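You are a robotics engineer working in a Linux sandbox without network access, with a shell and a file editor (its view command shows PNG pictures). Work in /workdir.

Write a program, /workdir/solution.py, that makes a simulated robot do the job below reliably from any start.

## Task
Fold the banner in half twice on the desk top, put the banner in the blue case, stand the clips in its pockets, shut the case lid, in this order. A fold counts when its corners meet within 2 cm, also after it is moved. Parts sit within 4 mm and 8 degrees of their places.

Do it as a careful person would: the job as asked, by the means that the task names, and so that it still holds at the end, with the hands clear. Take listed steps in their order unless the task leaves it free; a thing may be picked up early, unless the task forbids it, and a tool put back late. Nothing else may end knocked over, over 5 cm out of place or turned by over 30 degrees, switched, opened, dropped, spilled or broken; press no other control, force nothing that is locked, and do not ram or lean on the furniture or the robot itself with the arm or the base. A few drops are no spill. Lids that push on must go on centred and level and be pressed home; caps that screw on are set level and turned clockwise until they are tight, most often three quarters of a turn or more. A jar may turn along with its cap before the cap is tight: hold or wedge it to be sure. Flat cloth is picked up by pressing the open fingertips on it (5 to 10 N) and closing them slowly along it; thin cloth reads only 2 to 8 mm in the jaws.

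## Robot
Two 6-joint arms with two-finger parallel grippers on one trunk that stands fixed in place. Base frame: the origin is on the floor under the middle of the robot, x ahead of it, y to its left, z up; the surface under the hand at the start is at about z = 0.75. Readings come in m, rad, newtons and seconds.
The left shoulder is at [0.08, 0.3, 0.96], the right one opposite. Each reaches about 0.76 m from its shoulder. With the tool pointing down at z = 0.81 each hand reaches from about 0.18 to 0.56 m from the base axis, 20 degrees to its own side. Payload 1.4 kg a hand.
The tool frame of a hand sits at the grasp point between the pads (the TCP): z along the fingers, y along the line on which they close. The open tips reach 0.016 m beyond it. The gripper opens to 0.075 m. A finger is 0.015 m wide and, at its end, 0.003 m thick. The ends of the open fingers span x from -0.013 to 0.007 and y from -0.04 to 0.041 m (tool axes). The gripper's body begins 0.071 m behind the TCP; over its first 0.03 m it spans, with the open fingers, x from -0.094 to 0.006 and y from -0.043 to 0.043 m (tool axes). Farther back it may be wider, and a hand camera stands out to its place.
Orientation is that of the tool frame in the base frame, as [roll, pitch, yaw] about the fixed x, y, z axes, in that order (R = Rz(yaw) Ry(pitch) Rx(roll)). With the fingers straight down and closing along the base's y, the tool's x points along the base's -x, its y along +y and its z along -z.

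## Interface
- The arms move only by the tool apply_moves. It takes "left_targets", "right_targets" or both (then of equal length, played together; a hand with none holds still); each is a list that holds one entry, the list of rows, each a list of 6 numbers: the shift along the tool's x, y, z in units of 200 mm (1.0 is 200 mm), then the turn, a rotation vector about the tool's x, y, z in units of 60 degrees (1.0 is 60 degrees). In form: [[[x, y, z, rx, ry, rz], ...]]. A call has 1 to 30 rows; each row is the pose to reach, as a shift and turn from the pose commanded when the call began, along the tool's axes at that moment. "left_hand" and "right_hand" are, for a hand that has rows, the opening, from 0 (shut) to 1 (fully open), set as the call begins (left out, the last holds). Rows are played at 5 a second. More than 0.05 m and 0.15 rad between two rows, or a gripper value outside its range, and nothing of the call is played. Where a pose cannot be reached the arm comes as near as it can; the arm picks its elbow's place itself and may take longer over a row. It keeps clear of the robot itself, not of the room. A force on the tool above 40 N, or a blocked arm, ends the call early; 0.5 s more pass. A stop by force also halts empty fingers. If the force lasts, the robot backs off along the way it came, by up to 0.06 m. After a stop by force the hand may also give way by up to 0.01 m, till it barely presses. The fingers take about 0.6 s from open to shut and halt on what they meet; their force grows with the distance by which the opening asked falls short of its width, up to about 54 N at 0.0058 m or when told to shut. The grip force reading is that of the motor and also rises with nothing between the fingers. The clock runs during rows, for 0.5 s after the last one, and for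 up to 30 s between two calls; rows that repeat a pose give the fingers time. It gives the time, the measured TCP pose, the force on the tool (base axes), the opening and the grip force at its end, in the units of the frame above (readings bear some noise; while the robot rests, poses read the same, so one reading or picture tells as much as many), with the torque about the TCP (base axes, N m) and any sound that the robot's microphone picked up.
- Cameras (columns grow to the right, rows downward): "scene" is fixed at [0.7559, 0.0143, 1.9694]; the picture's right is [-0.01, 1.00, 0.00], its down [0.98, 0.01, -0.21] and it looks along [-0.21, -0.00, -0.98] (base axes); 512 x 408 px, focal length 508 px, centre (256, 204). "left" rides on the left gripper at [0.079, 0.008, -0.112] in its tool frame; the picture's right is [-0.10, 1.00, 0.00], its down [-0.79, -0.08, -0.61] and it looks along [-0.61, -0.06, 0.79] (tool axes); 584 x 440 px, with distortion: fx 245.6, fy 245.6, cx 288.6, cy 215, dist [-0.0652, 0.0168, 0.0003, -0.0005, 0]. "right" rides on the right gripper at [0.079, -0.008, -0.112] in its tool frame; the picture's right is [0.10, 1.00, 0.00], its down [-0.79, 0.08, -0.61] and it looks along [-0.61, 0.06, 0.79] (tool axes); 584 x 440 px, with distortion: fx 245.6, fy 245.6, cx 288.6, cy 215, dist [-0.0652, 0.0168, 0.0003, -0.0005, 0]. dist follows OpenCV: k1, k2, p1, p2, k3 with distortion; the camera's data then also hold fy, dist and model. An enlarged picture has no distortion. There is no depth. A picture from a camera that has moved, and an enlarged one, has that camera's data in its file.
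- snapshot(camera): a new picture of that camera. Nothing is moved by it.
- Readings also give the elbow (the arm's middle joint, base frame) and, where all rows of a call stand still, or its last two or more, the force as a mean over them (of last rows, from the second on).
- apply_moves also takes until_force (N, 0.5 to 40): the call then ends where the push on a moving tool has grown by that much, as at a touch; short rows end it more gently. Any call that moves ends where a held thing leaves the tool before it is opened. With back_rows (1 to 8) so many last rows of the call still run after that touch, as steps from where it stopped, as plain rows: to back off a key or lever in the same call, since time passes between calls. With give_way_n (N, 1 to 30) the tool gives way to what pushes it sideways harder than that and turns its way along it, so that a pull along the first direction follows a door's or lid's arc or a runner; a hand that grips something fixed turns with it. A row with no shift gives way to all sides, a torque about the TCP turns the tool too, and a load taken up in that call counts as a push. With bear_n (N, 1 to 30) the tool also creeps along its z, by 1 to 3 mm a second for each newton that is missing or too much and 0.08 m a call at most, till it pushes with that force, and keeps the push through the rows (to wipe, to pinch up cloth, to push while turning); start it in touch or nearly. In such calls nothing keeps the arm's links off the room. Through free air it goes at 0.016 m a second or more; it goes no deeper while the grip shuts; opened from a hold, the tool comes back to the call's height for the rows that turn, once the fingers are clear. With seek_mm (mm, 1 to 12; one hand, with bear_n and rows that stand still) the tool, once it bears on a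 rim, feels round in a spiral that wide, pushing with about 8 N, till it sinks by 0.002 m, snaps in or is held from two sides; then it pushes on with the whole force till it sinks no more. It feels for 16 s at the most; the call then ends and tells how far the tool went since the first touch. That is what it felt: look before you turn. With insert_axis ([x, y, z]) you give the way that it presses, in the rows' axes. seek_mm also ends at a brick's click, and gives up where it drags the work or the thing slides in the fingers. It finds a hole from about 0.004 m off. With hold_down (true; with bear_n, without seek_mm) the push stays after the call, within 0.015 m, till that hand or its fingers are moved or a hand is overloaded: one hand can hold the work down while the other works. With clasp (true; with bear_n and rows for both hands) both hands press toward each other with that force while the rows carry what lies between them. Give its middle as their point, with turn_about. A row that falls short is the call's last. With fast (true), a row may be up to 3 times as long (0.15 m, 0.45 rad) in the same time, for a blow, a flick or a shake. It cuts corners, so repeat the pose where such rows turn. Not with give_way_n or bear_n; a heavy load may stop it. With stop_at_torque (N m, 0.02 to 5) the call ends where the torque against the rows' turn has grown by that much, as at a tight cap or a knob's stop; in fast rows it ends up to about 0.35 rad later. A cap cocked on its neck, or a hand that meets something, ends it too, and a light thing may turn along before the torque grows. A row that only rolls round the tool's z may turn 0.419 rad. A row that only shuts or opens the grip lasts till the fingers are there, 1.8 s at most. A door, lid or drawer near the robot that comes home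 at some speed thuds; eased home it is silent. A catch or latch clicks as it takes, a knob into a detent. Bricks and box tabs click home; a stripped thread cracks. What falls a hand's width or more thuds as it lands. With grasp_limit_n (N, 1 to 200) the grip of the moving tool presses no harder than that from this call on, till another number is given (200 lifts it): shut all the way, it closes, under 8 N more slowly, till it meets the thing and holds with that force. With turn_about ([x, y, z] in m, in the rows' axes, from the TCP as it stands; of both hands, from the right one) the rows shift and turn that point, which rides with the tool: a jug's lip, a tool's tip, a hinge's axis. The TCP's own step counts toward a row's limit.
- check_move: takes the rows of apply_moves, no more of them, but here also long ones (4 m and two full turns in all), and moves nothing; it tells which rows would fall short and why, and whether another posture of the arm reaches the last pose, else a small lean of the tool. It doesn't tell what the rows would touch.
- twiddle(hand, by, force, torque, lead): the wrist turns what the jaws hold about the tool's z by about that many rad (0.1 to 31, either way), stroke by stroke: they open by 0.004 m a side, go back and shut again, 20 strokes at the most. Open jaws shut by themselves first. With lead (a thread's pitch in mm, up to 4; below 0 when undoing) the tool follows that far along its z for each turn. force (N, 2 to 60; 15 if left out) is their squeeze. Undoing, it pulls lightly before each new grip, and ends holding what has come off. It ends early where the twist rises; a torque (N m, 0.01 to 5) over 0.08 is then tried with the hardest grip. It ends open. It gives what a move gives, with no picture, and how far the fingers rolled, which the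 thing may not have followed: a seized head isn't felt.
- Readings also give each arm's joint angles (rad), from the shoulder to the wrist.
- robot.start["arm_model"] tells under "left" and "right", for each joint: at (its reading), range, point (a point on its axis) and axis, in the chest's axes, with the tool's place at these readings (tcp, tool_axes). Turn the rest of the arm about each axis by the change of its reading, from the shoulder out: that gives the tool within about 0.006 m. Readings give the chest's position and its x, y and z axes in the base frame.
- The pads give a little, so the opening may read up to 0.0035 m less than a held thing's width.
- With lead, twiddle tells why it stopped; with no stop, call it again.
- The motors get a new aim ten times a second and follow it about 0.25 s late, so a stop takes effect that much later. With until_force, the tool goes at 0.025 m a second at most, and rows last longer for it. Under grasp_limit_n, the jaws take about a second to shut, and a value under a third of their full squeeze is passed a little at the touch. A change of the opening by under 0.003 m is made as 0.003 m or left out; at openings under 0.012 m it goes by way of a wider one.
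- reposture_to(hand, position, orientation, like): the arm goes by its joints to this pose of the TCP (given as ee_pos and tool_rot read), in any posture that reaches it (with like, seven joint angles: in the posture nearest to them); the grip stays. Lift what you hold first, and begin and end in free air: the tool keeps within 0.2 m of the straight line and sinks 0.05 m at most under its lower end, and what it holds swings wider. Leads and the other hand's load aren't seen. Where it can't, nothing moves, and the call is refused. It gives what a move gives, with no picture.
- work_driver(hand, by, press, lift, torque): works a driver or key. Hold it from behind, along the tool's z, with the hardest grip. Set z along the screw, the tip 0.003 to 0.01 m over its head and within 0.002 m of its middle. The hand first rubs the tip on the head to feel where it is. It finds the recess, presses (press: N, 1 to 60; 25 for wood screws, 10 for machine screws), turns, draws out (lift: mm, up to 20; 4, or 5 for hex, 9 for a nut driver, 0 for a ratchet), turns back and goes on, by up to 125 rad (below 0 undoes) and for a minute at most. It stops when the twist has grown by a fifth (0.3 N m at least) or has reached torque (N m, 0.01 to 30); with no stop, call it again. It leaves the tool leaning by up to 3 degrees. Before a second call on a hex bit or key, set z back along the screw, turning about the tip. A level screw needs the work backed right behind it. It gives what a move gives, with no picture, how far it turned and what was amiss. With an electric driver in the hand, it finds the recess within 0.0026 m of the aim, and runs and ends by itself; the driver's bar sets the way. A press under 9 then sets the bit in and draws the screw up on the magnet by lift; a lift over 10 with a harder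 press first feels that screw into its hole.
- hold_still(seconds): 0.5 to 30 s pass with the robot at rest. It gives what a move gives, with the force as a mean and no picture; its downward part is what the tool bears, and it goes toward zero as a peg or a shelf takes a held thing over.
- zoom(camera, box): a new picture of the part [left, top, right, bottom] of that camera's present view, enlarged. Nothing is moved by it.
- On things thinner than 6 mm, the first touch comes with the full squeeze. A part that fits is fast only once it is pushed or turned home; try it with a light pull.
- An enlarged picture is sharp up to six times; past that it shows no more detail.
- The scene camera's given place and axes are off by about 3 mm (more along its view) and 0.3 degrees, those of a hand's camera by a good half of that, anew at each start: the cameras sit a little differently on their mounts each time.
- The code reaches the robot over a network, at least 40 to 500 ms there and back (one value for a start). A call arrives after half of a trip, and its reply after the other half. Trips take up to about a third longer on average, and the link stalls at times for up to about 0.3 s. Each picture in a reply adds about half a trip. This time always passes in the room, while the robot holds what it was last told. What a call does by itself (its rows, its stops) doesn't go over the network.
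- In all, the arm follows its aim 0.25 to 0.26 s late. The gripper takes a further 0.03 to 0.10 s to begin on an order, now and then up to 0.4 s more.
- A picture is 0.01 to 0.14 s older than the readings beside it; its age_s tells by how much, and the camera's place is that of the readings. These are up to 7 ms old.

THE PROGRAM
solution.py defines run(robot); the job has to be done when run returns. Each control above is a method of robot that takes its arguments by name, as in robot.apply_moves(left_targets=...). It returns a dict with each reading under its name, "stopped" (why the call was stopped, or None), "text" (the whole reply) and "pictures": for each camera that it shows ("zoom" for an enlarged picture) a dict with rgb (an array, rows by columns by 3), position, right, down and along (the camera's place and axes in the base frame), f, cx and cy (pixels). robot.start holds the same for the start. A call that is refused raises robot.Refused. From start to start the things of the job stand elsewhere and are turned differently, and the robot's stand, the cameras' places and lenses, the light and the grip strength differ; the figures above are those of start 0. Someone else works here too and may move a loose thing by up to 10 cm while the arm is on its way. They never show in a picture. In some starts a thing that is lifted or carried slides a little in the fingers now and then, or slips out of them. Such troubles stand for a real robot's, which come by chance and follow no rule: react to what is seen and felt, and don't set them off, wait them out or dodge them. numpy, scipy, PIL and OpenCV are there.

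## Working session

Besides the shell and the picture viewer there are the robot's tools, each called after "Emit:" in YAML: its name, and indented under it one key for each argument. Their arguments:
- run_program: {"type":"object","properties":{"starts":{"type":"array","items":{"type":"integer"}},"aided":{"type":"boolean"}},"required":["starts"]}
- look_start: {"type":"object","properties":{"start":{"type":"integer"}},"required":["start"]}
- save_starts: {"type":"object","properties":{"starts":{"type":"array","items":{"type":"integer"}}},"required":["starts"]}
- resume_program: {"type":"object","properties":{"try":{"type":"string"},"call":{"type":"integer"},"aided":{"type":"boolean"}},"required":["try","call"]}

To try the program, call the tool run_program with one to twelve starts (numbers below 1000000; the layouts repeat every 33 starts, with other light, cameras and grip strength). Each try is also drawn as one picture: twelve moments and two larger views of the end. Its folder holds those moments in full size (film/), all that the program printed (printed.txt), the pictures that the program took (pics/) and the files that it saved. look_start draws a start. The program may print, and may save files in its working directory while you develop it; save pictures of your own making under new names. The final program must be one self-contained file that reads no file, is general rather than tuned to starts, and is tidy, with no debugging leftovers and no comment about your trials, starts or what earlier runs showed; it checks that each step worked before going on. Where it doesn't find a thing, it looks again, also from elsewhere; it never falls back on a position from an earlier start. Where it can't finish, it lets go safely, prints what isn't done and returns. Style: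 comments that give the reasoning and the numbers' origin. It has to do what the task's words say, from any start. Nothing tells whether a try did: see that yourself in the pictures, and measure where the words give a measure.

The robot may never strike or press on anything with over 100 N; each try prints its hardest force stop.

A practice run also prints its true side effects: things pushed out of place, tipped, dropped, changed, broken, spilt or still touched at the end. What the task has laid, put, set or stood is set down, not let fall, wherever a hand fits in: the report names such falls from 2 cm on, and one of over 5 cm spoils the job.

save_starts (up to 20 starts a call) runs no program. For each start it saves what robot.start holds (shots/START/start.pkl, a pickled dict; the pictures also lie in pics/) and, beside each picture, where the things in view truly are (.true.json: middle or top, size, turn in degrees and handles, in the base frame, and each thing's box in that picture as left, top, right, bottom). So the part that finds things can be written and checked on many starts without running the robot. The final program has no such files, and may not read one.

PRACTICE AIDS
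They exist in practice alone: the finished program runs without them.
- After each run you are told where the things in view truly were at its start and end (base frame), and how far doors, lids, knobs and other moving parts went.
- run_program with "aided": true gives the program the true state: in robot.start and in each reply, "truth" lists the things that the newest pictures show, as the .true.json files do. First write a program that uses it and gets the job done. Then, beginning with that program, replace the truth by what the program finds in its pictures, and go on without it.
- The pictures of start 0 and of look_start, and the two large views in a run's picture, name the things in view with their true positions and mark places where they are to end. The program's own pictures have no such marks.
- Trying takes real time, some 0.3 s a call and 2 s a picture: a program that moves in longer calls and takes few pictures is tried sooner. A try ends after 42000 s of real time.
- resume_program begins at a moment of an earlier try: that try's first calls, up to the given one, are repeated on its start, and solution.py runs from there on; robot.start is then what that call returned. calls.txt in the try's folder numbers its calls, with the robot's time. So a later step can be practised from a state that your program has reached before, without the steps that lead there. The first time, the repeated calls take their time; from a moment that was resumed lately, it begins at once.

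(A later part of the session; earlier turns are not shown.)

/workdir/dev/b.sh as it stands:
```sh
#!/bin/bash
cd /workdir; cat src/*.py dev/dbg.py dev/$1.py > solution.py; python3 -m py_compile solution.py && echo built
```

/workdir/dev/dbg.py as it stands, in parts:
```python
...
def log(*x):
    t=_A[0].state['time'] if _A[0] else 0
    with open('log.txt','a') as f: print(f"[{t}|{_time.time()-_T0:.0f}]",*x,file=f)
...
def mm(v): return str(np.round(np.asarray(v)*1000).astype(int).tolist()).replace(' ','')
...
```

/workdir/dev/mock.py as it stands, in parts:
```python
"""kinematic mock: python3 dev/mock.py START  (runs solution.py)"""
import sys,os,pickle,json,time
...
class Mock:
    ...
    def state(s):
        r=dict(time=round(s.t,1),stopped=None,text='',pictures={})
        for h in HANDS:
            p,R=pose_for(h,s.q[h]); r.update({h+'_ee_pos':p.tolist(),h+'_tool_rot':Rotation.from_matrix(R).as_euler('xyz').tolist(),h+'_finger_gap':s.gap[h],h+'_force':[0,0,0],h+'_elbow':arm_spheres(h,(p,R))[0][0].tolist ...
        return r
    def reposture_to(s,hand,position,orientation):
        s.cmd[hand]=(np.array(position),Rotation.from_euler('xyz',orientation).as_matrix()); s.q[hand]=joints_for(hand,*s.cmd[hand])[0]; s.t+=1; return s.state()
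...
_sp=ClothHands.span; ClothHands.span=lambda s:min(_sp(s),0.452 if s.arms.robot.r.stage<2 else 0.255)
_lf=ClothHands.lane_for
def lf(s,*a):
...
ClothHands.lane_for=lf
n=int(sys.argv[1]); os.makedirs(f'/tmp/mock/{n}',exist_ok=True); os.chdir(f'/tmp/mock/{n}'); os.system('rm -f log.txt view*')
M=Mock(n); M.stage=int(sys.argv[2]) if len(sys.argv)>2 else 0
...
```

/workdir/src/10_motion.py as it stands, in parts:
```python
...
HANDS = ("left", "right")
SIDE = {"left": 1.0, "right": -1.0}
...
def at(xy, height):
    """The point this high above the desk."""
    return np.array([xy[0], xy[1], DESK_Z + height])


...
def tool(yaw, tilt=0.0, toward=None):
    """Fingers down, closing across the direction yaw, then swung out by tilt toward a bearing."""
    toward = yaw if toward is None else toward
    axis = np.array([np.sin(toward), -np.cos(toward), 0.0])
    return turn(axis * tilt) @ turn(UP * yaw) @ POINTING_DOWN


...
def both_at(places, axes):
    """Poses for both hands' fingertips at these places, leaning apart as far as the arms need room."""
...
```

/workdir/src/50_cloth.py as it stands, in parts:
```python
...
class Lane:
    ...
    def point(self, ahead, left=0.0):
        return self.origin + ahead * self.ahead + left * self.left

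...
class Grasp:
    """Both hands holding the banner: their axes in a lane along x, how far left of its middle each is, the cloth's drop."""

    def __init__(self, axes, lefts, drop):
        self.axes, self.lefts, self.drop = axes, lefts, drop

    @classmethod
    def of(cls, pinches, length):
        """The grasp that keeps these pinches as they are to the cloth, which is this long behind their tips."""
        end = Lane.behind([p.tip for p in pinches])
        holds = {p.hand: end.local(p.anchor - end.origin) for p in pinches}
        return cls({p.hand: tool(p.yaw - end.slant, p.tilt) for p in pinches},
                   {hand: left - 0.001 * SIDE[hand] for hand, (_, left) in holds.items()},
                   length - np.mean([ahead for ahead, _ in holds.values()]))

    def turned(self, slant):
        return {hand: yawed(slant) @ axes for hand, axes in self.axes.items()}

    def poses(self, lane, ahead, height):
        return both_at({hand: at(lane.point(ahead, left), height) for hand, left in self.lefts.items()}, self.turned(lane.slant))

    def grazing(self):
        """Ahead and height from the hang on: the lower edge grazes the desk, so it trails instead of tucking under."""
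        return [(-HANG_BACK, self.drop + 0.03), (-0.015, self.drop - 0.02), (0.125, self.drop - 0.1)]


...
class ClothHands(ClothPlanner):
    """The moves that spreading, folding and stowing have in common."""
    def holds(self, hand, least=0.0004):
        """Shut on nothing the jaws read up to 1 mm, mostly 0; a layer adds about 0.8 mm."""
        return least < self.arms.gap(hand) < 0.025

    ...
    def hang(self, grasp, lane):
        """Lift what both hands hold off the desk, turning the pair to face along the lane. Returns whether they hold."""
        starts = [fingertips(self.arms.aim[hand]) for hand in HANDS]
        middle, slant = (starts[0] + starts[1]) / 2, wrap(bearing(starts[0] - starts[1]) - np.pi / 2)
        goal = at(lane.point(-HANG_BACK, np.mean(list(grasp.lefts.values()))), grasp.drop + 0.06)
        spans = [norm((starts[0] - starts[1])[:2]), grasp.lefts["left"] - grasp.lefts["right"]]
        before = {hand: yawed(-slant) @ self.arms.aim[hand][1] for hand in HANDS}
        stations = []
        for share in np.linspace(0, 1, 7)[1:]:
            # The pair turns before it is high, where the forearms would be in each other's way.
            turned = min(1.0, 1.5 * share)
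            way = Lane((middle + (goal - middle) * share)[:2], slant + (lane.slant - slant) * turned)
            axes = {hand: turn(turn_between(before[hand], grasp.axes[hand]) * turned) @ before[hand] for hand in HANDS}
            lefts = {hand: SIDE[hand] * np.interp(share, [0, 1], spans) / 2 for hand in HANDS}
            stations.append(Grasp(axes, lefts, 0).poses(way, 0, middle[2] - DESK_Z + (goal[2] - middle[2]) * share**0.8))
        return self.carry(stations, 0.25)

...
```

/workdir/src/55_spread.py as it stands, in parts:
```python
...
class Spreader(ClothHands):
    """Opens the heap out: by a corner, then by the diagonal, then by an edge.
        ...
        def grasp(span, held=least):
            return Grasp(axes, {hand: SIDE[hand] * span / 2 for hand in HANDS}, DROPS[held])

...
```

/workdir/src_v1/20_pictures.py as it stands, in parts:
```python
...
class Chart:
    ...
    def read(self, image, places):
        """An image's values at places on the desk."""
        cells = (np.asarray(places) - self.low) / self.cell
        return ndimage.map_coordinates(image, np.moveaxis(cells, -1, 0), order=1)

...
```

```bash
cd /workdir && sed -n '36,76p' dev/dbg.py; cat dev/last.sh dev/views.sh dev/ps.py
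```

```text
        if joint_room(hand,np.array(p),R)>room: return np.array(p),R
    log('unreachable',hand,p); return np.array(p),tool(o if yaw is None else yaw,0.6,o)
import re as _re
CAP=[400]
class TimeUp(BaseException): pass
class Spy:
    "keeps the truth of the last picture"
    def __init__(s,r): s.r=r; s.start=r.start; s.last=r.start; s.Refused=r.Refused; s.n=0; s.t=0; s.ex=''
    def __getattr__(s,k):
        f=getattr(s.r,k)
        def g(*a,**kw):
            out=f(*a,**kw); s.n+=1
            s.t=out.get('time',getattr(s,'t',0))
            if out.get('pictures'): s.last=out
            if out.get('stopped'): log('STOP',k,out['stopped'][:110])
            if k not in('snapshot','zoom'):
                ex=[l for l in out.get('text','').splitlines() if l.strip() and not _re.match(r'(time|left_|right_|chest|stopped)',l) and 'stopped in row' not in l and 'joints allow' not in l and 'stops so far' not in l]
                if ex and ' '.join(ex)!=getattr(s,'ex',''): s.ex=' '.join(ex); log('TEXT',s.n,s.ex[:330])
            if s.t>CAP[0]: raise TimeUp()
            return out
        return g
def run(robot):
    import traceback
    try: main(Spy(robot))
    except TimeUp: log('TIME UP')
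    except Exception: log(traceback.format_exc()[-900:])
_N=[0]
def save_view(v,label=''):
    im=np.ascontiguousarray(v.camera.sample(v.camera.rgb,v.chart.points)[...,::-1])
    px=lambda p:tuple(int(round(x)) for x in ((p-v.chart.low)/v.chart.cell)[::-1])
    if v.found:
        for p in v.line[::3]: cv2.circle(im,px(p),0,(0,255,0),-1)
        for t in v.tips:
            col=(0,255,255)
            for e in t.edges: cv2.line(im,px(t.place),px(t.place+e*0.02),col,1)
            cv2.putText(im,f'{np.degrees(t.angle):.0f}',px(t.place-0.016*t.inward),0,0.6,col,2)
    cv2.putText(im,label+f' A={v.area:.3f}',(3,im.shape[0]-8),0,0.7,(255,255,255),2)
    _N[0]+=1; cv2.imwrite(f'view{_N[0]:02d}.jpg',im)
CK={}
def checkpoint(tag,a,e,extra=None):
    A={k:v for k,v in vars(a).items() if k!='robot'}; A['state']={k:v for k,v in a.state.items() if k not in('pictures','truth')}
#!/bin/bash
# prints log.txt of the last batch of runs (optional grep pattern)
B=$(ls runs | tail -1 | cut -d_ -f1)
for R in runs/${B}_*; do echo "== $R"; cat $R/log.txt 2>/dev/null | grep -E "${1:-.}" | cut -c1-${2:-200}; done
#!/bin/bash
# one row per start of the last batch (or batch $2): view*.jpg, scaled to width $1
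cd /workdir; python3 - "$@" <<'P'
import glob,sys,cv2,numpy as np,os
w=int(sys.argv[1]) if len(sys.argv)>1 else 300
B=sys.argv[2] if len(sys.argv)>2 else sorted(os.listdir('runs'))[-1].split('_')[0]
pat=sys.argv[3] if len(sys.argv)>3 else 'view*.jpg'
rows=[]
for R in sorted(glob.glob(f'runs/{B}*')):
    ims=[cv2.imread(f) for f in sorted(glob.glob(R+'/'+pat))]
    if not ims: continue
    h=int(w*ims[0].shape[0]/ims[0].shape[1]); ims=[cv2.resize(i,(w,h),interpolation=cv2.INTER_AREA) for i in ims]
    n=max(1,2400//w)
    for k in range(0,len(ims),n):
        r=np.hstack(ims[k:k+n]); cv2.putText(r,R[5:],(3,14),0,0.5,(0,255,255),1); rows.append(r)
W=max(r.shape[1] for r in rows)
cv2.imwrite('v/a.png',np.vstack([np.pad(r,((0,2),(0,W-r.shape[1]),(0,0))) for r in rows]))
P
"""ps.py RUN COLS W pattern-list(indices or suffix): contact sheet of a run's pictures -> v/a.png"""
import sys,glob,cv2,numpy as np,os,re
R=sys.argv[1]; cols=int(sys.argv[2]); W=int(sys.argv[3])
if R=='last': R=sorted(os.listdir('/workdir/runs'))[-1]
fs=[]
for r in R.split(','):
    al=sorted(glob.glob(f'/workdir/runs/{r}/pics/*.png'),key=lambda f:int(os.path.basename(f).split('_')[0]))
    for a in sys.argv[4:]:
        m=re.fullmatch(r'(\d+)-(\d+)(\w*)',a)
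        if m: fs+=[f for f in al if int(m[1])<=int(os.path.basename(f).split('_')[0])<=int(m[2]) and m[3] in f.split('/')[-1]]
        elif a.isdigit(): fs+=[f for f in al if int(os.path.basename(f).split('_')[0])==int(a)]
        else: fs+=[f for f in al if re.search(a,os.path.basename(f))]
H=int(W*0.77); ims=[]
for f in fs:
    i=cv2.imread(f)
    if os.environ.get('CROP') and i.shape[1]==584: i=i[110:400,100:480]
    i=cv2.resize(i,(W,H),interpolation=cv2.INTER_AREA); cv2.putText(i,f.split('/')[-3][4:]*(',' in R)+' '+os.path.basename(f)[:-4],(3,12),0,0.45,(0,255,255),1); ims.append(i)
ims+=[ims[0]*0]*(-len(ims)%cols)
cv2.imwrite('/workdir/v/a.png',np.vstack([np.hstack(ims[k:k+cols]) for k in range(0,len(ims),cols)])); print(len(fs))
```

```bash
cd /workdir && cat src/70_clips.py src/80_lid.py
```

```text
# ---------------------------------------------------------------------------------------------
# The clips
# ---------------------------------------------------------------------------------------------

CLIP_GRIP_HEIGHT = 0.016  # of the fingertips over the clip's foot: they stay above the pockets' frame
CLIP_HOVER = 0.045  # from here the hand camera sees all of the clip past the fingers
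CLIP_PACE = 0.25  # a clip that slips out at this speed is too slow to topple
# A pocket leaves 1.2 mm a side and the arm hits a place to about 2 mm, so the clip goes in leaning, one corner first.
POCKET_LEAN, POCKET_ENTRY = 0.14, 0.0035


class Hold:
    """A way for a hand to hold a clip: the hand's yaw and tilt, and the clip's yaw against the hand's."""

    def __init__(self, hand, yaw, tilt, twist, opening):
        self.hand, self.yaw, self.tilt, self.twist, self.opening = hand, yaw, tilt, twist, opening
        self.high = 0.0  # how much higher than planned the fingers took it

    def pose(self, place, yaw, rise=0.0):
        """The hand's pose when the held clip stands at a place. Tilted fingers reach a little past its middle."""
        axes = tool(yaw, self.tilt)
        past, lower = (0.006 * self.tilt, 0.004) if self.tilt else (-0.003, 0.0)
        return at(place + past * heading(yaw), CLIP_GRIP_HEIGHT - lower + rise) - TIP * axes[:, 2], axes


class PocketView:
    """A pocket and the held clip as one picture shows both, so that the errors of arm and camera drop out.

    The seat is the shift of the clip's foot from the TCP and its turn, in the tool's axes.
    """

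    def __init__(self, floor, axes, seat, hand_pose):
        self.floor, self.axes, self.seat = floor, axes, seat
        self.off = (hand_pose[0] + hand_pose[1] @ seat[:3] - floor) @ axes

    def pose(self, yaw, shift, height, lean=(0, 0)):
        """The hand's pose with the clip's foot this far from the pocket's floor, and its top leaning that way."""
        axes = self.axes @ turn(np.append(across(lean), 0)) @ tool(yaw) @ turn(-self.seat[3:])
        return self.floor + self.axes @ np.append(shift, height) - axes @ self.seat[:3], axes


class ClipHands(Crew):
    """Picks clips up, moves them about the desk and stands them in the pockets."""

    def __init__(self, arms, eyes):
        super().__init__(arms, eyes)
        self.others, self.outline = [], np.zeros((0, 2))  # the clips and the banner that a hand has to keep off

    def survey(self, count):
        """The clips on the desk; if the scene camera shows fewer than so many, the hands' cameras look too."""
        self.park()
        clips = self.eyes.clips()
        for camera in self.other_views() if len(clips) < count else ():
            clips += [new for new in self.eyes.clips(camera)
                      if new.match > 0.6 and all(norm(new.place - clip.place) > 0.035 for clip in clips)]
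            if len(clips) >= count:
                break
        return clips

    def room(self, hand, pose, opening):
        """How far fingers, gripper and camera stay from the case and from what lies on the desk, taken as 35 mm high."""
        fingers = [[x, side * (opening / 2 + 0.006), 0.008, 0.007] for side in (-1, 1) for x in (-0.008, 0.003)]
        spheres = np.vstack([fingers, HAND_SPHERES[[0, 1, 2, 3, 8, 9]]])
        middles = pose[0] + spheres[:, :3] @ pose[1].T
        things = np.vstack([self.outline] + [other.solid().edges()[0][:, :2] for other in self.others])
        level = np.linalg.norm(middles[:, None, :2] - things, axis=-1).min(1, initial=1)
        gaps = np.hypot(level, np.maximum(middles[:, 2] - DESK_Z - 0.035, 0)) - spheres[:, 3]
        return min(gaps.min(), self.case.clearance(hand, pose), off_trunk(hand, pose))

    def hold_for(self, hand, clip, then=None):
        """The best way to take a clip, with which the hand can also stand it at the place then; None if there is none.

        The right hand takes it as the pockets need it: upright and across its width.
        """
        out, best, least = outward(hand, clip.place), None, np.inf
        ways = product(range(4), (0, -0.25, 0.25, -0.5, 0.5), np.arange(0, 0.91, 0.1))
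        for quarter, off, tilt in ways if hand == "left" else product((0, 2), [0], [0]):
            yaw = out + wrap(clip.yaw + quarter * np.pi / 2 + off - out)
            cost = 1.2 * (quarter % 2) + 4 * abs(off) + 2 * tilt + 0.3 * abs(yaw - out)
            if cost > least or abs(yaw - out) > MOST_TWIST:
                continue
            width = 2 * (CLIP_HALF[0] * abs(np.sin(yaw - clip.yaw)) + CLIP_HALF[1] * abs(np.cos(yaw - clip.yaw)))
            hold = Hold(hand, yaw, tilt, quarter * np.pi / 2, width + (0.01 if clip.foot > 0 else 0.018))
            poses = [hold.pose(clip.place, yaw)] + ([] if then is None else [hold.pose(then, outward(hand, then))])
            if min(joint_room(hand, *pose) for pose in poses) > 0.05:
                cost += 200 * max(0.0, 0.008 - self.room(hand, poses[0], hold.opening))
                if cost < least:
                    best, least = hold, cost
        return best

    def sight(self, hand, clip):
        """The clip nearest to an expected one as the hand's camera shows it, or None."""
        camera = self.eyes.from_hand(hand)
        patches = [patch for patch in orange_patches(camera) if norm(patch[0] - clip.place) < 0.15]
        if not patches:
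            return None
        seen = fit_clip(camera, *min(patches, key=lambda patch: norm(patch[0] - clip.place)), clip.foot, 0.005)
        log('sight', hand[0], mm(seen.place - clip.place), round(np.degrees(seen.yaw)), 'foot', mm(seen.foot), round(seen.match, 2))
        return seen if seen.match > 0.45 else None

    def pick(self, hand, clip, then=None):
        """Returns the hold, or None if the clip wasn't got. It may have been moved meanwhile, so the hand looks first."""
        arms = self.arms
        for _ in range(3):
            self.others = [other for other in self.others if norm(other.place - clip.place) > 0.022]
            hold = self.hold_for(hand, clip, then)
            if hold is None:
                return None
            self.travel({hand: within_reach(hand, hold.pose(clip.place, hold.yaw, CLIP_HOVER))}, {hand: hold.opening}, wait=1)
            seen = self.sight(hand, clip)
            if seen is None:
                return None
            turned = wrap(seen.yaw - clip.yaw, np.pi)
            if norm(seen.place - clip.place) < 0.02 and abs(turned) < 0.25:
                break
            clip = Clip(*seen.place, seen.yaw, clip.foot)
        else:
            return None
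        hold.yaw += turned
        arms.go(hand, within_reach(hand, hold.pose(seen.place, hold.yaw, seen.foot + 0.025)), speed=0.1, wait=1)
        lag = (arms.aim[hand][0] - arms.pose(hand)[0])[:2]
        arms.go(hand, hold.pose(seen.place + lag, hold.yaw, seen.foot), speed=0.06)
        log('pick', hand[0], mm(seen.place), 'yaw', round(np.degrees(hold.yaw)), 'tilt', round(hold.tilt, 1), 'twist', round(hold.twist, 1), 'off', mm(arms.pose(hand)[0] - hold.pose(seen.place, hold.yaw, seen.foot)[0]))
        arms.grip({hand: 0.0}, grasp_limit_n=30)
        hold.high = arms.pose(hand)[0][2] - hold.pose(seen.place, hold.yaw, seen.foot)[0][2]
        log('gap', arms.gap(hand))
        if self.has_clip(hand):
            return hold
        arms.grip({hand: hold.opening})
        return None

    def has_clip(self, hand):
        return 0.019 < self.arms.gap(hand) < 0.05

    def put(self, hold, place, yaw):
        """Stand the held clip on the desk, with the hand at the given yaw. Returns whether it came along."""
        arms, hand = self.arms, hold.hand
        if self.travel({hand: within_reach(hand, hold.pose(place, yaw, 0.02))}, height=0.09, pace=CLIP_PACE):
            arms.grip({hand: 0.0})
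        if not self.has_clip(hand):
            return False
        # Aiming a little into the desk, the soft arm makes sure that the clip stands before the fingers open.
        arms.go(hand, within_reach(hand, hold.pose(place, yaw, 0.012)), hold.pose(place, yaw, hold.high - 0.005), speed=[0.15, 0.05])
        log('put', hand[0], mm(place), 'off', mm(arms.pose(hand)[0] - hold.pose(place, yaw, hold.high)[0]), arms.state[hand + '_force'])
        arms.grip({hand: hold.opening})
        arms.go(hand, within_reach(hand, hold.pose(place, yaw, 0.04)), speed=0.12)
        return True

    def clear_lane(self):
        """Move the clips that stand where the banner has to be spread into a row at the desk top's left end."""
        side, moved = self.eyes.first_case.place[1], False
        for _ in range(8):
            clips = self.survey(len(POCKET_YS))
            self.outline = self.eyes.banner().line[::5]
            inside = [clip for clip in clips if clip.place[1] < side + 0.72
                      and (clip.place[0] < self.edge + 0.4 or np.linalg.norm(self.outline - clip.place, axis=1).min(initial=1) < 0.05)]
            if not inside:
                break
            clip = max(inside, key=lambda clip: clip.place[1] - clip.place[0])
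            self.others = [other for other in clips if other is not clip]
            spots = [np.array([self.edge + x, side + y]) for y in (0.785, 0.86) for x in np.arange(0.045, 0.34, 0.01)]
            spot = next(spot for spot in spots if all(norm(spot - other.place) > 0.068 for other in self.others))
            hold = self.pick("left", clip, spot)
            if hold:
                self.put(hold, spot, outward("left", spot))
            moved = True
        self.outline = self.outline[:0]
        return moved

    def set_out(self, hold):
        """Stand the held clip where the right hand can take it upright. Returns it, or None if it was lost."""
        best, least = None, np.inf
        for x, y in product(np.arange(0.05, 0.3, 0.02), np.arange(0.21, 0.6, 0.02)):
            place = np.array([self.edge + x, self.case.place[1] + y])
            cost = max(norm(place - ARM_ROOT["right"]) - 0.42, 0) * 20 + norm(place - ARM_ROOT[hold.hand])
            if cost < least and all(norm(place - other.place) > 0.085 for other in self.others):
                # Its length is to point toward the right arm, as far as the hand's yaw allows.
                out = outward(hold.hand, place)
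                yaw = out + np.clip(wrap(outward("right", place) + hold.twist - out, np.pi), hold.tilt - 1.3, 1.3 - hold.tilt)
                pose = hold.pose(place, yaw)
                if joint_room(hold.hand, *pose) > 0.1 and self.room(hold.hand, pose, hold.opening) > 0.01:
                    best, least = (place, yaw), cost
        return Clip(*best[0], best[1] - hold.twist) if self.put(hold, *best) else None

    def view_pocket(self, pocket, seat):
        """What the right hand's camera shows of a pocket and the held clip, or None."""
        camera, (point, axes) = self.eyes.from_hand("right"), self.arms.pose("right")
        case = self.eyes.case_from("right", camera)
        if case is None:
            return None
        screen = CASE_BODY.placed(*case).as_screen()
        seat, _, match = fit_edges(lambda v: (CLIP.placed(point + axes @ v[:3], axes @ turn(v[3:]) @ POINTING_DOWN) + screen, camera),
                                   seat, [0.003, 0.002, 0.002, 0.01, 0.04, 0.01], orangeness(camera.rgb), (14, 7, 4, 3), camera.hidden)
        view = PocketView(case[0] + case[1] @ [POCKET_X, pocket, CASE_FLOOR], case[1], seat, (point, axes))
        log('  seat', (seat[:3] * 1000).round(1), np.degrees(seat[3:]).round(1), round(match, 2), 'off', (view.off * 1000).round(1))
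        dbg_pocket(self, pocket)
        return view if match > 0.35 else None

    def insert(self, hold, pocket, yaw):
        """Stand the clip that the right hand holds in a pocket; yaw is the hand's against the case. Returns whether it is in."""
        arms = self.arms
        seat = np.array([-0.003, 0, TIP + CLIP_GRIP_HEIGHT + hold.high, 0, 0, 0])
        above = self.case.point([POCKET_X, pocket, seat[2] + CASE_RIM + 0.012]), tool(self.case.yaw + yaw)
        if self.travel({"right": above}, height=0.095, wait=1, pace=CLIP_PACE):
            return False
        view = self.view_pocket(pocket, seat)
        # Leaning away from the case's near wall and toward its middle keeps the fingers off the walls.
        way = np.array([1.0, -np.sign(pocket)])
        lean, entry = POCKET_LEAN * way, -POCKET_ENTRY * way
        for attempt in range(4):
            if view is None:
                return False
            if attempt:
                arms.go("right", view.pose(yaw, view.off[:2], 0.028), speed=0.06)
            arms.go("right", view.pose(yaw, entry * [0, 1], 0.03, lean), view.pose(yaw, entry, 0.02, lean), speed=0.05, wait=1)
            view = self.view_pocket(pocket, view.seat)
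            if view is None:
                return False
            lag = (arms.aim["right"][0] - arms.pose("right")[0])[:2]
            # The low corner dips in; sliding on, it meets the pocket's two walls, and the clip's far edges clear the frame.
            steps = [(entry, 0.012, lean), (entry, 0.003, lean), (entry * [-1.3, 1], 0.001, lean), (entry * [-0.9, -1.3], -0.001, lean),
                     (entry * -0.4, -0.005, 0.3 * lean), (0 * entry, -0.007, 0 * lean)]
            for step in dbg_steps(self, pocket, steps):
                arms.go("right", *[view.pose(yaw, shift + lag, *rest) for shift, *rest in step], speed=0.02)
            view = self.view_pocket(pocket, view.seat)
            if view and view.off[2] < 0.0035:
                arms.go("right", view.pose(yaw, view.off[:2], 0), speed=0.03)
                arms.grip({"right": 0.031})
                arms.go("right", raised(arms.aim["right"], 0.05), speed=0.08)
                return True
        return False

    def stands_in(self, clip, pocket):
        off = self.case.local(at(clip.place, 0))[:2] - [POCKET_X, pocket]
        return np.abs(off).max() < 0.0035 and abs(wrap(clip.yaw - self.case.yaw - np.pi / 2, np.pi)) < 0.12 and clip.match > 0.6

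    def stand_clips(self):
        """Each clip goes from the left hand over the desk to the right one, which alone reaches all pockets."""
        for _ in range(12):
            self.park()
            self.locate_case()
            inside = self.eyes.clips_at_case()
            # The hand faces the way that its wrist turns most easily, and has the filled pockets behind it.
            side = 1 if outward("right", self.case.point([POCKET_X, 0, 0])) > self.case.yaw else -1
            empty = [pocket for pocket in POCKET_YS[::side] if not any(self.stands_in(clip, pocket) for clip in inside)]
            if not empty:
                return
            astray = [clip for clip in inside if not any(self.stands_in(clip, pocket) for pocket in POCKET_YS)]
            self.others = astray or self.survey(len(empty))
            if not self.others:
                raise Trouble("a clip is not to be seen")
            clip = min(self.others, key=lambda clip: norm(clip.place - ARM_ROOT["right"]))
            if not astray and norm(clip.place - ARM_ROOT["right"]) > 0.46:
                hold = self.pick("left", min(self.others, key=lambda clip: norm(clip.place - ARM_ROOT["left"])))
                clip = hold and self.set_out(hold)
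                self.park()
            hold = clip and self.pick("right", clip)
            if hold and not self.insert(hold, empty[0], side * np.pi / 2) and self.has_clip("right"):
                self.set_out(hold)
        raise Trouble("not all clips would go into the pockets")
# ---------------------------------------------------------------------------------------------
# The lid
# ---------------------------------------------------------------------------------------------

TAB_GRIP = 0.273  # from the hinge; the fingertips, 12 mm past this, then miss the lid's edge as the tab swings round
MOST_PRESS = 36  # newtons, just under the arm's own force stop


class LidHand(Crew):
    """Takes the tab by its sides, so that it can pivot between the pads, and eases the lid down."""

    def on_tab(self, angle, shift, back=0.0):
        """The right hand's pose with the ends of its pads on the tab, drawn back along the fingers by so much."""
        tab = Case(*self.case.place, self.case.yaw, angle).on_lid(TAB_GRIP) + shift
        for tilt in np.arange(0.7 * min(angle, 1.0), 1.5, 0.02):
            axes = tool(self.case.yaw, tilt)
            point = tab - axes @ [-0.003, 0, 0.004]
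            if joint_room("right", point, axes) > 0.12:
                break
        return point - back * axes[:, 2], axes

    def lower(self):
        arms, case = self.arms, self.case
        self.travel({"right": self.on_tab(case.lid, 0, 0.07)}, {"right": FULL_GAP}, wait=1)
        seen, tab = self.eyes.case_from("right", self.eyes.from_hand("right")), case.on_lid(TAB_GRIP)
        shift = seen[0] + seen[1] @ case.local(tab) - tab if seen else np.zeros(3)
        arms.go("right", self.on_tab(case.lid, shift), speed=0.08, wait=1)
        arms.settle(["right"], 0.002, 2)
        dbg_lid(self, 'at tab', shift)
        arms.grip({"right": 0.0}, grasp_limit_n=25)
        if arms.gap("right") > TAB_HALF:
            path = [self.on_tab(share * case.lid + 0.04, share * shift) for share in np.linspace(1, 0, 19)[1:]]
            arms.go("right", *path, speed=[0.13] * 16 + [0.08] * 2)
        dbg_lid(self, 'down', shift)
        arms.grip({"right": FULL_GAP})
        point, axes = arms.aim["right"]
        arms.go("right", within_reach("right", (point - 0.05 * axes[:, 2], axes)), speed=0.12)

    def press(self):
        """Press the lid home, within the case's outline so that the case doesn't tip. Returns whether the catch clicked."""
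        arms, clicks = self.arms, self.arms.clicks
        spot, axes = self.case.point([0.013 - CASE_HALF, 0, HINGE[2] + 0.002 + TIP]), tool(self.case.yaw)
        self.travel({"right": (spot + UP * 0.04, axes)}, {"right": 0.0}, wait=2)
        for depth in np.arange(0, 0.1, 0.008):
            stopped = arms.go("right", (spot - UP * depth, axes), speed=0.03)
            log('lid press', mm(depth), mm(arms.pose("right")[0] - spot), arms.state['right_force'], arms.clicks)
            if stopped or arms.clicks > clicks or arms.state["right_force"][2] > MOST_PRESS - 5:
                break
        arms.go("right", (spot + UP * 0.05, axes), speed=0.1)
        return arms.clicks > clicks

    def look_at_lid(self):
        self.park()
        guesses = [Case(*self.case.place, self.case.yaw, np.radians(angle)) for angle in (0, 75, 90, 105)]
        if not (self.eyes.check_case(*guesses) or self.eyes.check_case(*guesses)):
            self.locate_case()

    def shut_lid(self):
        for _ in range(4):
            clicks = self.arms.clicks
            if self.case.lid > 0.5:
                self.lower()
                self.look_at_lid()
            if self.case.lid < 0.5:
                clicked = self.arms.clicks > clicks or self.press()
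                self.look_at_lid()
                if clicked or abs(self.case.lid) < 0.02:
                    return
        raise Trouble("the lid would not shut")
```

```bash
cd /workdir && python3 - <<'E'
s=open('dev/mock.py').read()
a=s.index("_lf=ClothHands.lane_for"); b=s.index("n=int(sys.argv[1])")
s=s[:a]+'''_hl=Spreader.hang_and_lay; _hg=ClothHands.hang
def hl(s,least):
    M.spreading=True; r=_hl(s,least); M.spreading=False
    if r: M.lane=r[0]; M.stage+=1; log('MOCK stage',M.stage,'lane',mm(M.lane.origin-M.o),round(M.lane.slant,2))
    return r
def hg(s,grasp,lane):
    r=_hg(s,grasp,lane)
    if not M.spreading: M.lane=lane; M.stage+=1; log('MOCK stage',M.stage,'lane',mm(M.lane.origin-M.o),round(M.lane.slant,2))
    return r
Spreader.hang_and_lay=hl; ClothHands.hang=hg; Mock.spreading=False
'''+s[b:]
s=s.replace("def reposture_to(s,hand,position,orientation):","def reposture_to(s,hand,position,orientation,like=None):")
s=s.replace("h+'_force':[0,0,0],","h+'_force':[0,0,0],h+'_joint angles':[0]*7,")
open('dev/mock.py','w').write(s)
E
dev/b.sh e17; for n in 0 1; do (CLOTH=1 timeout 500 python3 dev/mock.py $n > /tmp/m$n.txt 2>&1 &) ; done; sleep 100; cut -c1-220 /tmp/m0.txt; nproc
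```

```text
built
[1.9|1] case [435,-315] [ -0. 105.] 1.0
[1.9|1] cal scene [-0.8  0.9 -0.1] [-0.04 -0.04  0.  ] 0.98
[4.4|2] cal right [ 0.7 -0.4  0. ] [-0.05  0.02 -0.04] 1.0
[6.9|2] cal right [0.2 0.  0.2] [ 0.01 -0.01  0.03] 1.0
[10.0|2] cal right [ 0.2 -0.5 -0.2] [-0.01  0.06  0.  ] 1.0
[15.4|3] cal left [ 0.2 -0.3 -0.1] [-0.01 -0.01 -0.03] 1.0
[17.3|3] cal left [-0.  -0.4 -0.1] [-0.02  0.02  0.01] 1.0
[19.2|3] cal left [-1.3 -0.4 -0.3] [-0.01 -0.01  0.15] 0.95
[22.3|3] checkpoint cal 18
[22.3|3]   ban  [[380,155,0],[440,165,0],[510,215,0],[590,185,0]] 0 -750 [61,86,85,212]
[22.3|3] ROUND diagonal None
[31.8|4] pinch l [384,154] ang 35 yaw -6 tilt 0.0 askew 90  press 0,0,-18 shut 0,0,-18 up -0,-1,23 gap 0.002
[39.4|4]    single corners-left [[0,-42,-52],[6,-30,-52],[4,-12,-52],[-4,-12,-52]]
[42.5|4]   ban  [[360,-166,0],[420,-46,0],[400,134,0],[320,134,0]] 0 -750 [134,181,80,303]
[52.0|4] pinch r [360,-164] ang 52 yaw 31 tilt 0.0 askew 33  press -0,-0,-18 shut 35,-0,-18 up 35,2,23 gap 0.002
[60.1|4] taut 444 held 0.5 lags [1,2,2,2,3,28]
[60.1|5] lane [300,133] 0.0 cost 1.1
[65.5|5]    shaken corners-left [[0,-42,-32],[6,-30,-32],[4,-12,-32],[-4,-12,-32]]
[72.9|5] MOCK stage 2 lane [40,448] 0.0
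[76.0|5]   ban  [[540,-117,0],[540,383,0],[300,203,0],[350,133,0]] 0 -750 [500,300,86,314]
[76.0|5] edges [('[539,381]', '[300,203]', '298'), ('[301,62]', '[540,-116]', '298')]
[76.0|5] ROUND edge 0.5
[86.3|5] pinch l [301,62] ang 90 yaw -80 tilt 0.0 askew 0  press 0,-0,-18 shut 33,2,-19 up 33,1,23 gap 0.002
[86.3|6] pinch r [540,-116] ang 54 yaw 27 tilt 0.1 askew 0  press 0,-0,-17 shut 34,0,-18 up 34,1,22 gap 0.002
[94.7|6] taut 247 held 0.3 lags [3,3,3,15,40]
[94.7|7] lane [330,63] 0.0 cost 1.2
[99.7|7]    shaken corners-left [[28,-31,-44],[28,19,-44],[4,1,-44],[9,-6,-44]]
[107.9|7] MOCK stage 3 lane [70,378] 0.0
[111.4|7]   ban  [[330,-87,0],[630,-87,0],[630,213,0],[330,213,0]] 0 -750 [300,300,300,300]
[111.4|7] edge [330,213] [329,-88] off 1 bends 2 missing [1,2]
[111.4|7] checkpoint flat 80
[111.4|20] plan ([('[330,213]', 0, 0), ('[329,-88]', 90, 0)], '[415,37]', np.float64(0.6)) 1.7
[115.1|20]   corner l exp [330,213] got ('[0,0]', '1')
[115.1|21]   corner r exp [329,-88] got ('[1,1]', '1')
[122.1|21] pinch l [330,213] ang 90 yaw -0 tilt 0.0 askew 45  press -0,0,-18 shut 27,-2,-19 up 27,-2,23 gap 0.002
[122.1|21] pinch r [330,-87] ang 90 yaw 90 tilt 0.0 askew 45  press 0,0,-18 shut 26,-0,-19 up 26,-1,23 gap 0.002
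[125.8|22] MOCK stage 4 lane [155,352] 0.6
[129.7|22]    hang corners-left [[20,-18,-44],[20,-18,-44],[3,7,-44],[3,7,-44]]
[135.2|22]   corner l exp [330,161] got ('[0,0]', '1')
[135.2|22]   corner r exp [500,-87] got ('[-1,0]', '2')
[139.0|22]   tips [('[[16,102,9]]', '[0,0]', 0, 0.0), ('[[49,-134,10]]', '[1,0]', 90, 0.0)]
[139.0|22]    down [[1,-150,0],[1,-150,0],[0,150,0],[0,150,0]]
[142.5|23]    open [[1,-150,0],[1,-150,0],[0,150,0],[0,150,0]]
[146.8|23]   ban  [[500,-87,0],[500,-87,0],[330,161,0],[330,161,0]] 0 -750 [0,301,0,301]
[146.8|23] rectangle 0.6 [('[-1,150]', '2'), ('[-1,-151]', '2'), ('[200,151]', '2'), ('[200,-151]', '1')]
[146.8|23] FOLD1 true 0 top-bottom l,r ['[0,0,0]', '[0,0,0]'] [[0,-150,0],[0,-150,0],[-1,150,0],[-1,150,0]]
[146.8|23] checkpoint fold1 108
[146.8|24] plan ([('[495,275]', 34, 0), ('[329,160]', 34, 0.45)], '[330,103]', np.float64(0.0)) 1.3
[150.9|25]   corner l exp [495,275] got ('[0,-1]', '1')
[150.9|25]   corner r exp [329,160] got ('[0,0]', '1')
[157.9|25] pinch l [495,273] ang 90 yaw 34 tilt 0.0 askew 45  press 0,0,-18 shut 27,-1,-19 up 27,-1,22 gap 0.002
[157.9|25] pinch r [330,160] ang 90 yaw 34 tilt 0.5 askew 45  press -0,0,-17 shut 28,-2,-21 up 28,-1,22 gap 0.002
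[161.6|25] MOCK stage 5 lane [70,418] 0.0
[163.5|25]    hang corners-left [[7,-19,-33],[7,-19,-33],[7,-19,-33],[7,-19,-33]]
[167.8|26]   corner l exp [330,203] got ('[0,0]', '2')
[167.8|26]   corner r exp [330,3] got ('[1,-1]', '1')
[170.1|26]   tips [('[[49,85,14]]', '[1,0]', 90, 0.0), ('[[48,-85,12]]', '[0,0]', 90, 0.45)]
[170.1|26]    down [[-1,-99,0],[-1,-99,0],[-1,-99,0],[-1,-99,0]]
[173.6|27]    open [[-1,-99,0],[-1,-99,0],[-1,-99,0],[-1,-99,0]]
[177.3|27]   ban  [[330,3,0],[330,3,0],[330,3,0],[330,3,0]] 0 -750 [0,0,0,0]
[177.3|27] rectangle -0.01 [('[-1,100]', '1'), ('[-1,-100]', '1'), ('[150,101]', '2'), ('[150,-100]', '1')]
[177.3|27] FOLD2 true 0 [[0,-101,0],[0,-101,0],[0,-101,0],[0,-101,0]]
[177.3|27] checkpoint fold2 135
[177.3|28] case [435,-315] [ -0.  104.9] 1.0
[177.3|28] STOW [405,3] 201 0.0 0
[187.6|28] pinch r [405,3] ang 180 yaw -0 tilt 0.0 askew 0  press 0,-0,-17 shut 34,1,-20 up 34,1,22 gap 0.002
[187.6|28]    lifted corners-left [[23,-91,-25],[23,-91,-25],[23,-91,-25],[23,-91,-25]]
[193.1|28]    over corners-left [[23,-91,-25],[23,-91,-25],[23,-91,-25],[23,-91,-25]]
[196.0|29]    over corners-left [[23,-91,-25],[23,-91,-25],[23,-91,-25],[23,-91,-25]]
[198.1|30]   tips [('[[161,500,232]]', None, 52, 0.01), ('[[468,-353,18]]', None, -1, 0.32)]
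[198.1|30]    down [[391,-415,0],[391,-415,0],[391,-415,0],[391,-415,0]]
[201.4|31]    open [[391,-415,0],[391,-415,0],[391,-415,0],[391,-415,0]]
[203.9|31] case [435,-315] [ -0.  104.9] 0.84
[203.9|32]   ban  [[391,-415,0],[391,-415,0],[391,-415,0],[391,-415,0]] 0 -750 [0,0,0,0]
[203.9|32] STOWED x [-41,109] y [-97,103]
[203.9|32] FOLD3 true 0 [[391,-415,0],[391,-415,0],[391,-415,0],[391,-415,0]]
[203.9|32] checkpoint fold3 160
[203.9|32] STOW RESULT True

2
```

```bash
cd /workdir && tail -n +24 /tmp/m1.txt | cut -c1-180 | grep -v corner
```

```text
[86.5|6] pinch r [540,-116] ang 49 yaw -65 tilt 0.1 askew 90  press -0,-0,-17 shut -0,-0,-17 up 1,-0,22 gap 0.002
[94.9|6] taut 247 held 0.3 lags [3,3,3,15,40]
[94.9|7] lane [330,63] 0.0 cost 2.1
[108.3|7] MOCK stage 3 lane [70,378] 0.0
[108.3|7] TIGHT ROUTE right 0.014 0.029
[111.8|8]   ban  [[330,-87,0],[630,-87,0],[630,213,0],[330,213,0]] 0 -750 [300,300,300,300]
[111.8|8] edge [329,214] [329,-88] off 2 bends 1 missing [1,2]
[111.8|8] checkpoint flat 80
[122.1|8] pinch l [530,214] ang 180 yaw -90 tilt 0.0 askew 90  press 0,-0,-17 shut 0,-0,-17 up -1,0,22 gap 0.002
[122.1|8] pinch r [529,-88] ang 180 yaw -90 tilt 0.0 askew 90  press 0,0,-17 shut 0,0,-17 up -1,-0,22 gap 0.002
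[122.1|14] lane [374,56] 0.3 cost 1.9
[125.4|15] MOCK stage 4 lane [114,371] 0.3
[133.6|15]   tips [('[[192,134,9]]', None, -90, 0.0), ('[[193,-133,10]]', None, -90, 0.28)]
[133.6|15]    down [[0,-150,0],[0,-150,0],[0,150,0],[0,150,0]]
[137.1|15]    open [[0,-150,0],[0,-150,0],[0,150,0],[0,150,0]]
[141.2|16]   ban  [[419,-87,0],[419,-87,0],[330,199,0],[330,199,0]] 0 -750 [0,300,0,300]
[141.2|16] rectangle 0.3 [('[-1,151]', '2'), ('[-2,-150]', '2'), ('[200,150]', '2'), ('[200,-150]', '2')]
[141.2|16] FOLD1 true 0 top-bottom l,r ['[0,0,0]', '[0,0,0]'] [[0,-149,0],[0,-149,0],[0,150,0],[0,150,0]]
[141.2|16] checkpoint fold1 102
[141.2|17] plan ([('[521,259]', 17, 0), ('[329,200]', 17, 0.75)], '[330,104]', np.float64(0.0)) 1.9
[147.6|18] MOCK low right 0.747
[148.9|18] MOCK low right 0.745
[149.8|18] MOCK low right 0.745
[150.7|18] MOCK low right 0.743
[152.9|18] pinch l [521,258] ang 90 yaw 17 tilt 0.0 askew 45  press 0,0,-17 shut 27,-1,-19 up 27,-1,22 gap 0.002
[152.9|18] pinch r [328,198] ang 90 yaw 17 tilt 0.8 askew 45  press -0,0,-17 shut 28,-2,-21 up 28,-1,22 gap 0.002
[157.4|18] MOCK stage 5 lane [70,419] 0.0
[166.8|20]   tips [('[[49,85,14]]', '[1,0]', 90, 0.0), ('[[48,-84,13]]', '[0,0]', 90, 0.75)]
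[166.8|20]    down [[-1,-98,0],[-1,-98,0],[-1,-98,0],[-1,-98,0]]
[170.3|20]    open [[-1,-98,0],[-1,-98,0],[-1,-98,0],[-1,-98,0]]
[174.0|21]   ban  [[330,4,0],[330,4,0],[330,4,0],[330,4,0]] 0 -750 [0,0,0,0]
[174.0|21] rectangle -0.01 [('[-2,99]', '1'), ('[-1,-103]', '3'), ('[150,100]', '2'), ('[151,-101]', '2')]
[174.0|21] FOLD2 true 0 [[1,-101,0],[1,-101,0],[1,-101,0],[1,-101,0]]
[174.0|21] checkpoint fold2 130
[174.0|21] case [435,-315] [ -0. 105.] 1.0
[174.0|21] STOW [406,2] 203 0.0 0
[184.3|21] pinch r [406,2] ang 180 yaw 0 tilt 0.0 askew 0  press 0,-0,-17 shut 34,1,-20 up 34,1,22 gap 0.002
[196.2|23]   tips [('[[161,500,232]]', None, 52, 0.01), ('[[468,-354,18]]', None, -2, 0.32)]
[196.2|23]    down [[391,-415,0],[391,-415,0],[391,-415,0],[391,-415,0]]
[199.5|24]    open [[391,-415,0],[391,-415,0],[391,-415,0],[391,-415,0]]
[202.0|24] case [435,-315] [ -0.1 105. ] 0.83
[202.0|24]   ban  [[391,-415,0],[391,-415,0],[391,-415,0],[391,-415,0]] 0 -750 [0,0,0,0]
[202.0|24] STOWED x [-41,109] y [-96,103]
[202.0|24] FOLD3 true 0 [[391,-415,0],[391,-415,0],[391,-415,0],[391,-415,0]]
[202.0|24] checkpoint fold3 155
[202.0|24] STOW RESULT True
```

```bash
cd /workdir && python3 - <<'E'
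s=open('src/50_cloth.py').read()
s=s.replace('''    """Both hands holding the banner: their axes in a lane along x, how far left of its middle each is, the cloth's drop."""

    def __init__(self, axes, lefts, drop):
        self.axes, self.lefts, self.drop = axes, lefts, drop
''','''    """Both hands holding the banner: their axes in a lane along x, how far left of its middle each is, the cloth's drop.

    For the banner to hang level, a hand that holds it nearer to its end has to be higher by its lift.
    """

    def __init__(self, axes, lefts, drop, lifts=None):
        self.axes, self.lefts, self.drop, self.lifts = axes, lefts, drop, lifts or dict.fromkeys(HANDS, 0.0)
''')
s=s.replace('''        return cls({p.hand: tool(p.yaw - end.slant, p.tilt) for p in pinches},
                   {hand: left - 0.001 * SIDE[hand] for hand, (_, left) in holds.items()},
                   length - np.mean([ahead for ahead, _ in holds.values()]))
''','''        inset = np.mean([ahead for ahead, _ in holds.values()])
        return cls({p.hand: tool(p.yaw - end.slant, p.tilt) for p in pinches},
                   {hand: left - 0.001 * SIDE[hand] for hand, (_, left) in holds.items()},
                   length - inset, {hand: inset - ahead for hand, (ahead, _) in holds.items()})
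''')
s=s.replace('''        return both_at({hand: at(lane.point(ahead, left), height) for hand, left in self.lefts.items()}, self.turned(lane.slant))
''','''        hanging = np.clip(height / 0.1 - 0.5, 0, 1)
        return both_at({hand: at(lane.point(ahead, left), height + hanging * self.lifts[hand]) for hand, left in self.lefts.items()},
                       self.turned(lane.slant))
''')
s=s.replace("stations.append(Grasp(axes, lefts, 0).poses(way,","stations.append(Grasp(axes, lefts, 0, grasp.lifts).poses(way,")
open('src/50_cloth.py','w').write(s)
E
dev/b.sh e17; CLOTH=1 timeout 500 python3 dev/mock.py 22 2>&1 | cut -c1-160 | grep -E "MOCK|Trace|Error|RESULT|plan|lane|TIGHT|line "
```

```text
built
[61.1|5] lane [350,233] 0.0 cost 2.7
[73.9|5] MOCK stage 2 lane [40,448] 0.0
[96.7|6] lane [380,193] 0.0 cost 2.0
[110.1|6] MOCK stage 3 lane [70,408] 0.0
[114.2|18] plan ([('[378,343]', 0, 0), ('[380,42]', 90, 0)], '[380,133]', np.float64(0.0)) 2.9
[128.8|18] MOCK stage 4 lane [70,348] 0.0
[148.3|28] plan ([('[580,283]', 90, 0), ('[379,284]', 90, 0.75)], '[465,193]', np.float64(-1.0)) 3.9
[154.7|28] MOCK low right 0.748
[156.0|28] MOCK low right 0.746
[156.9|28] MOCK low right 0.742
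[157.8|28] MOCK low right 0.745
[163.5|29] MOCK stage 5 lane [155,408] -1.0
```

```bash
cd /workdir && tail -n 22 /tmp/mock/22/log.txt | cut -c1-200
```

```text
[200.1|35]   corner r exp [380,139] got ('[1,-1]', '2')
[201.6|36]   corner l exp [549,247] got None
[201.6|36]   corner r exp [380,139] got ('[0,-1]', '1')
[203.3|36]   corner l exp [549,247] got None
[203.3|36]   corner r exp [380,139] got ('[1,-1]', '2')
[210.8|37]   ban  [[380,139,0],[380,139,0],[380,139,0],[380,139,0]] 0 -750 [0,0,0,0]
[210.8|37] ROUND diagonal None
[220.7|37] pinch l [461,14] ang 87 yaw -11 tilt 0.0 askew 0  press -0,-0,-17 shut 34,2,-21 up 34,1,22 gap 0.002
[228.1|37]    single corners-left [[4,-29,-52],[4,-29,-52],[4,-29,-52],[4,-29,-52]]
[231.2|38]   ban  [[441,-315,0],[441,-315,0],[441,-315,0],[441,-315,0]] 0 -750 [0,0,0,0]
[251.7|39]   ban  [[441,-315,0],[441,-315,0],[441,-315,0],[441,-315,0]] 0 -750 [0,0,0,0]
[251.7|39] ROUND diagonal None
[265.7|40]   ban  [[441,-315,0],[441,-315,0],[441,-315,0],[441,-315,0]] 0 -750 [0,0,0,0]
[265.7|40] ROUND diagonal None
[279.7|41]   ban  [[441,-315,0],[441,-315,0],[441,-315,0],[441,-315,0]] 0 -750 [0,0,0,0]
[279.7|41] ROUND diagonal None
[293.7|42]   ban  [[441,-315,0],[441,-315,0],[441,-315,0],[441,-315,0]] 0 -750 [0,0,0,0]
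[293.7|42] ROUND diagonal None
[307.7|43]   ban  [[441,-315,0],[441,-315,0],[441,-315,0],[441,-315,0]] 0 -750 [0,0,0,0]
[307.7|43] ROUND diagonal None
[321.7|44]   ban  [[441,-315,0],[441,-315,0],[441,-315,0],[441,-315,0]] 0 -750 [0,0,0,0]
[321.7|44] ROUND diagonal None
```

```bash
cd /workdir && grep -n -A8 "stage 5" /tmp/mock/22/log.txt | cut -c1-200; ls /tmp/mock/22/ | tr '\n' ' '; python3 - <<'E'
import cv2,numpy as np,glob
fs=sorted(glob.glob('/tmp/mock/22/corner*.jpg'))[6:12]
cv2.imwrite('/workdir/v/a.png',np.hstack([cv2.imread(f) for f in fs]))
E
```

```text
57:[163.5|29] MOCK stage 5 lane [155,408] -1.0
58-[165.4|29]    hang corners-left [[-9,-14,-36],[-9,-14,-36],[-9,-14,-36],[-9,-14,-36]]
59-[169.9|30]   corner l exp [549,247] got None
60-[169.9|30]   corner r exp [380,139] got ('[1,-1]', '2')
61-[171.4|31]   corner l exp [549,247] got None
62-[171.4|31]   corner r exp [380,139] got ('[0,-1]', '1')
63-[173.1|32]   corner l exp [549,247] got None
64-[173.1|32]   corner r exp [380,139] got ('[1,-1]', '2')
65-[180.3|32]    hang corners-left [[-9,-14,-37],[-9,-14,-37],[-9,-14,-37],[-9,-14,-37]]
ck_cal.pkl ck_clips.pkl ck_edge.pkl ck_flat.pkl ck_fold1.pkl ck_fold2.pkl ck_fold3.pkl ck_laid.pkl ck_lane.pkl ck_lid.pkl corner05.jpg corner06.jpg corner07.jpg corner08.jpg corner10.jpg corner11.jpg corner12.jpg corner13.jpg corner14.jpg corner15.jpg corner16.jpg corner17.jpg corner18.jpg corner19.jpg corner20.jpg corner21.jpg corner22.jpg corner23.jpg corner24.jpg corner25.jpg corner26.jpg corner27.jpg corner28.jpg corner29.jpg log.txt view01.jpg view02.jpg view03.jpg view04.jpg view09.jpg view30.jpg view31.jpg view32.jpg view33.jpg view34.jpg view35.jpg view36.jpg view37.jpg 
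```

View /workdir/v/a.png

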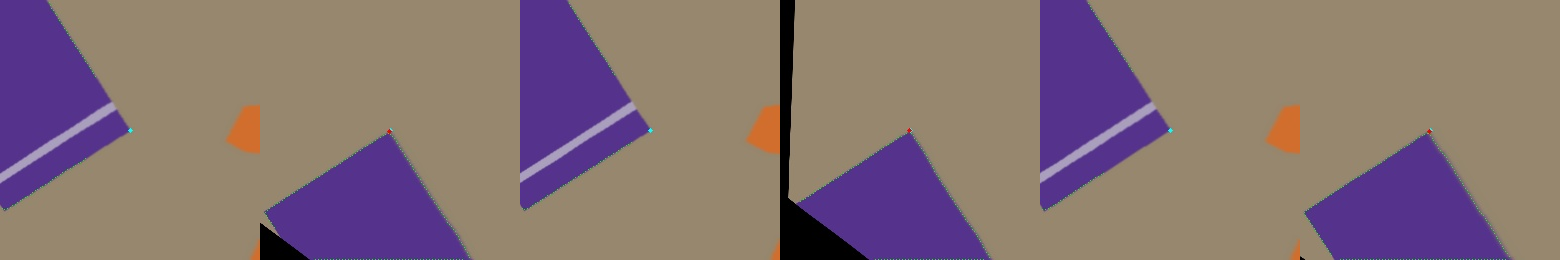

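```bash
cd /workdir && python3 - <<'E'
import cv2,numpy as np,glob
fs=sorted(glob.glob('/tmp/mock/22/corner*.jpg'))[6:7]
cv2.imwrite('/workdir/v/a.png',cv2.resize(cv2.imread(fs[0]),None,fx=3,fy=3,interpolation=cv2.INTER_NEAREST))
E
```

```text
(no output)
```

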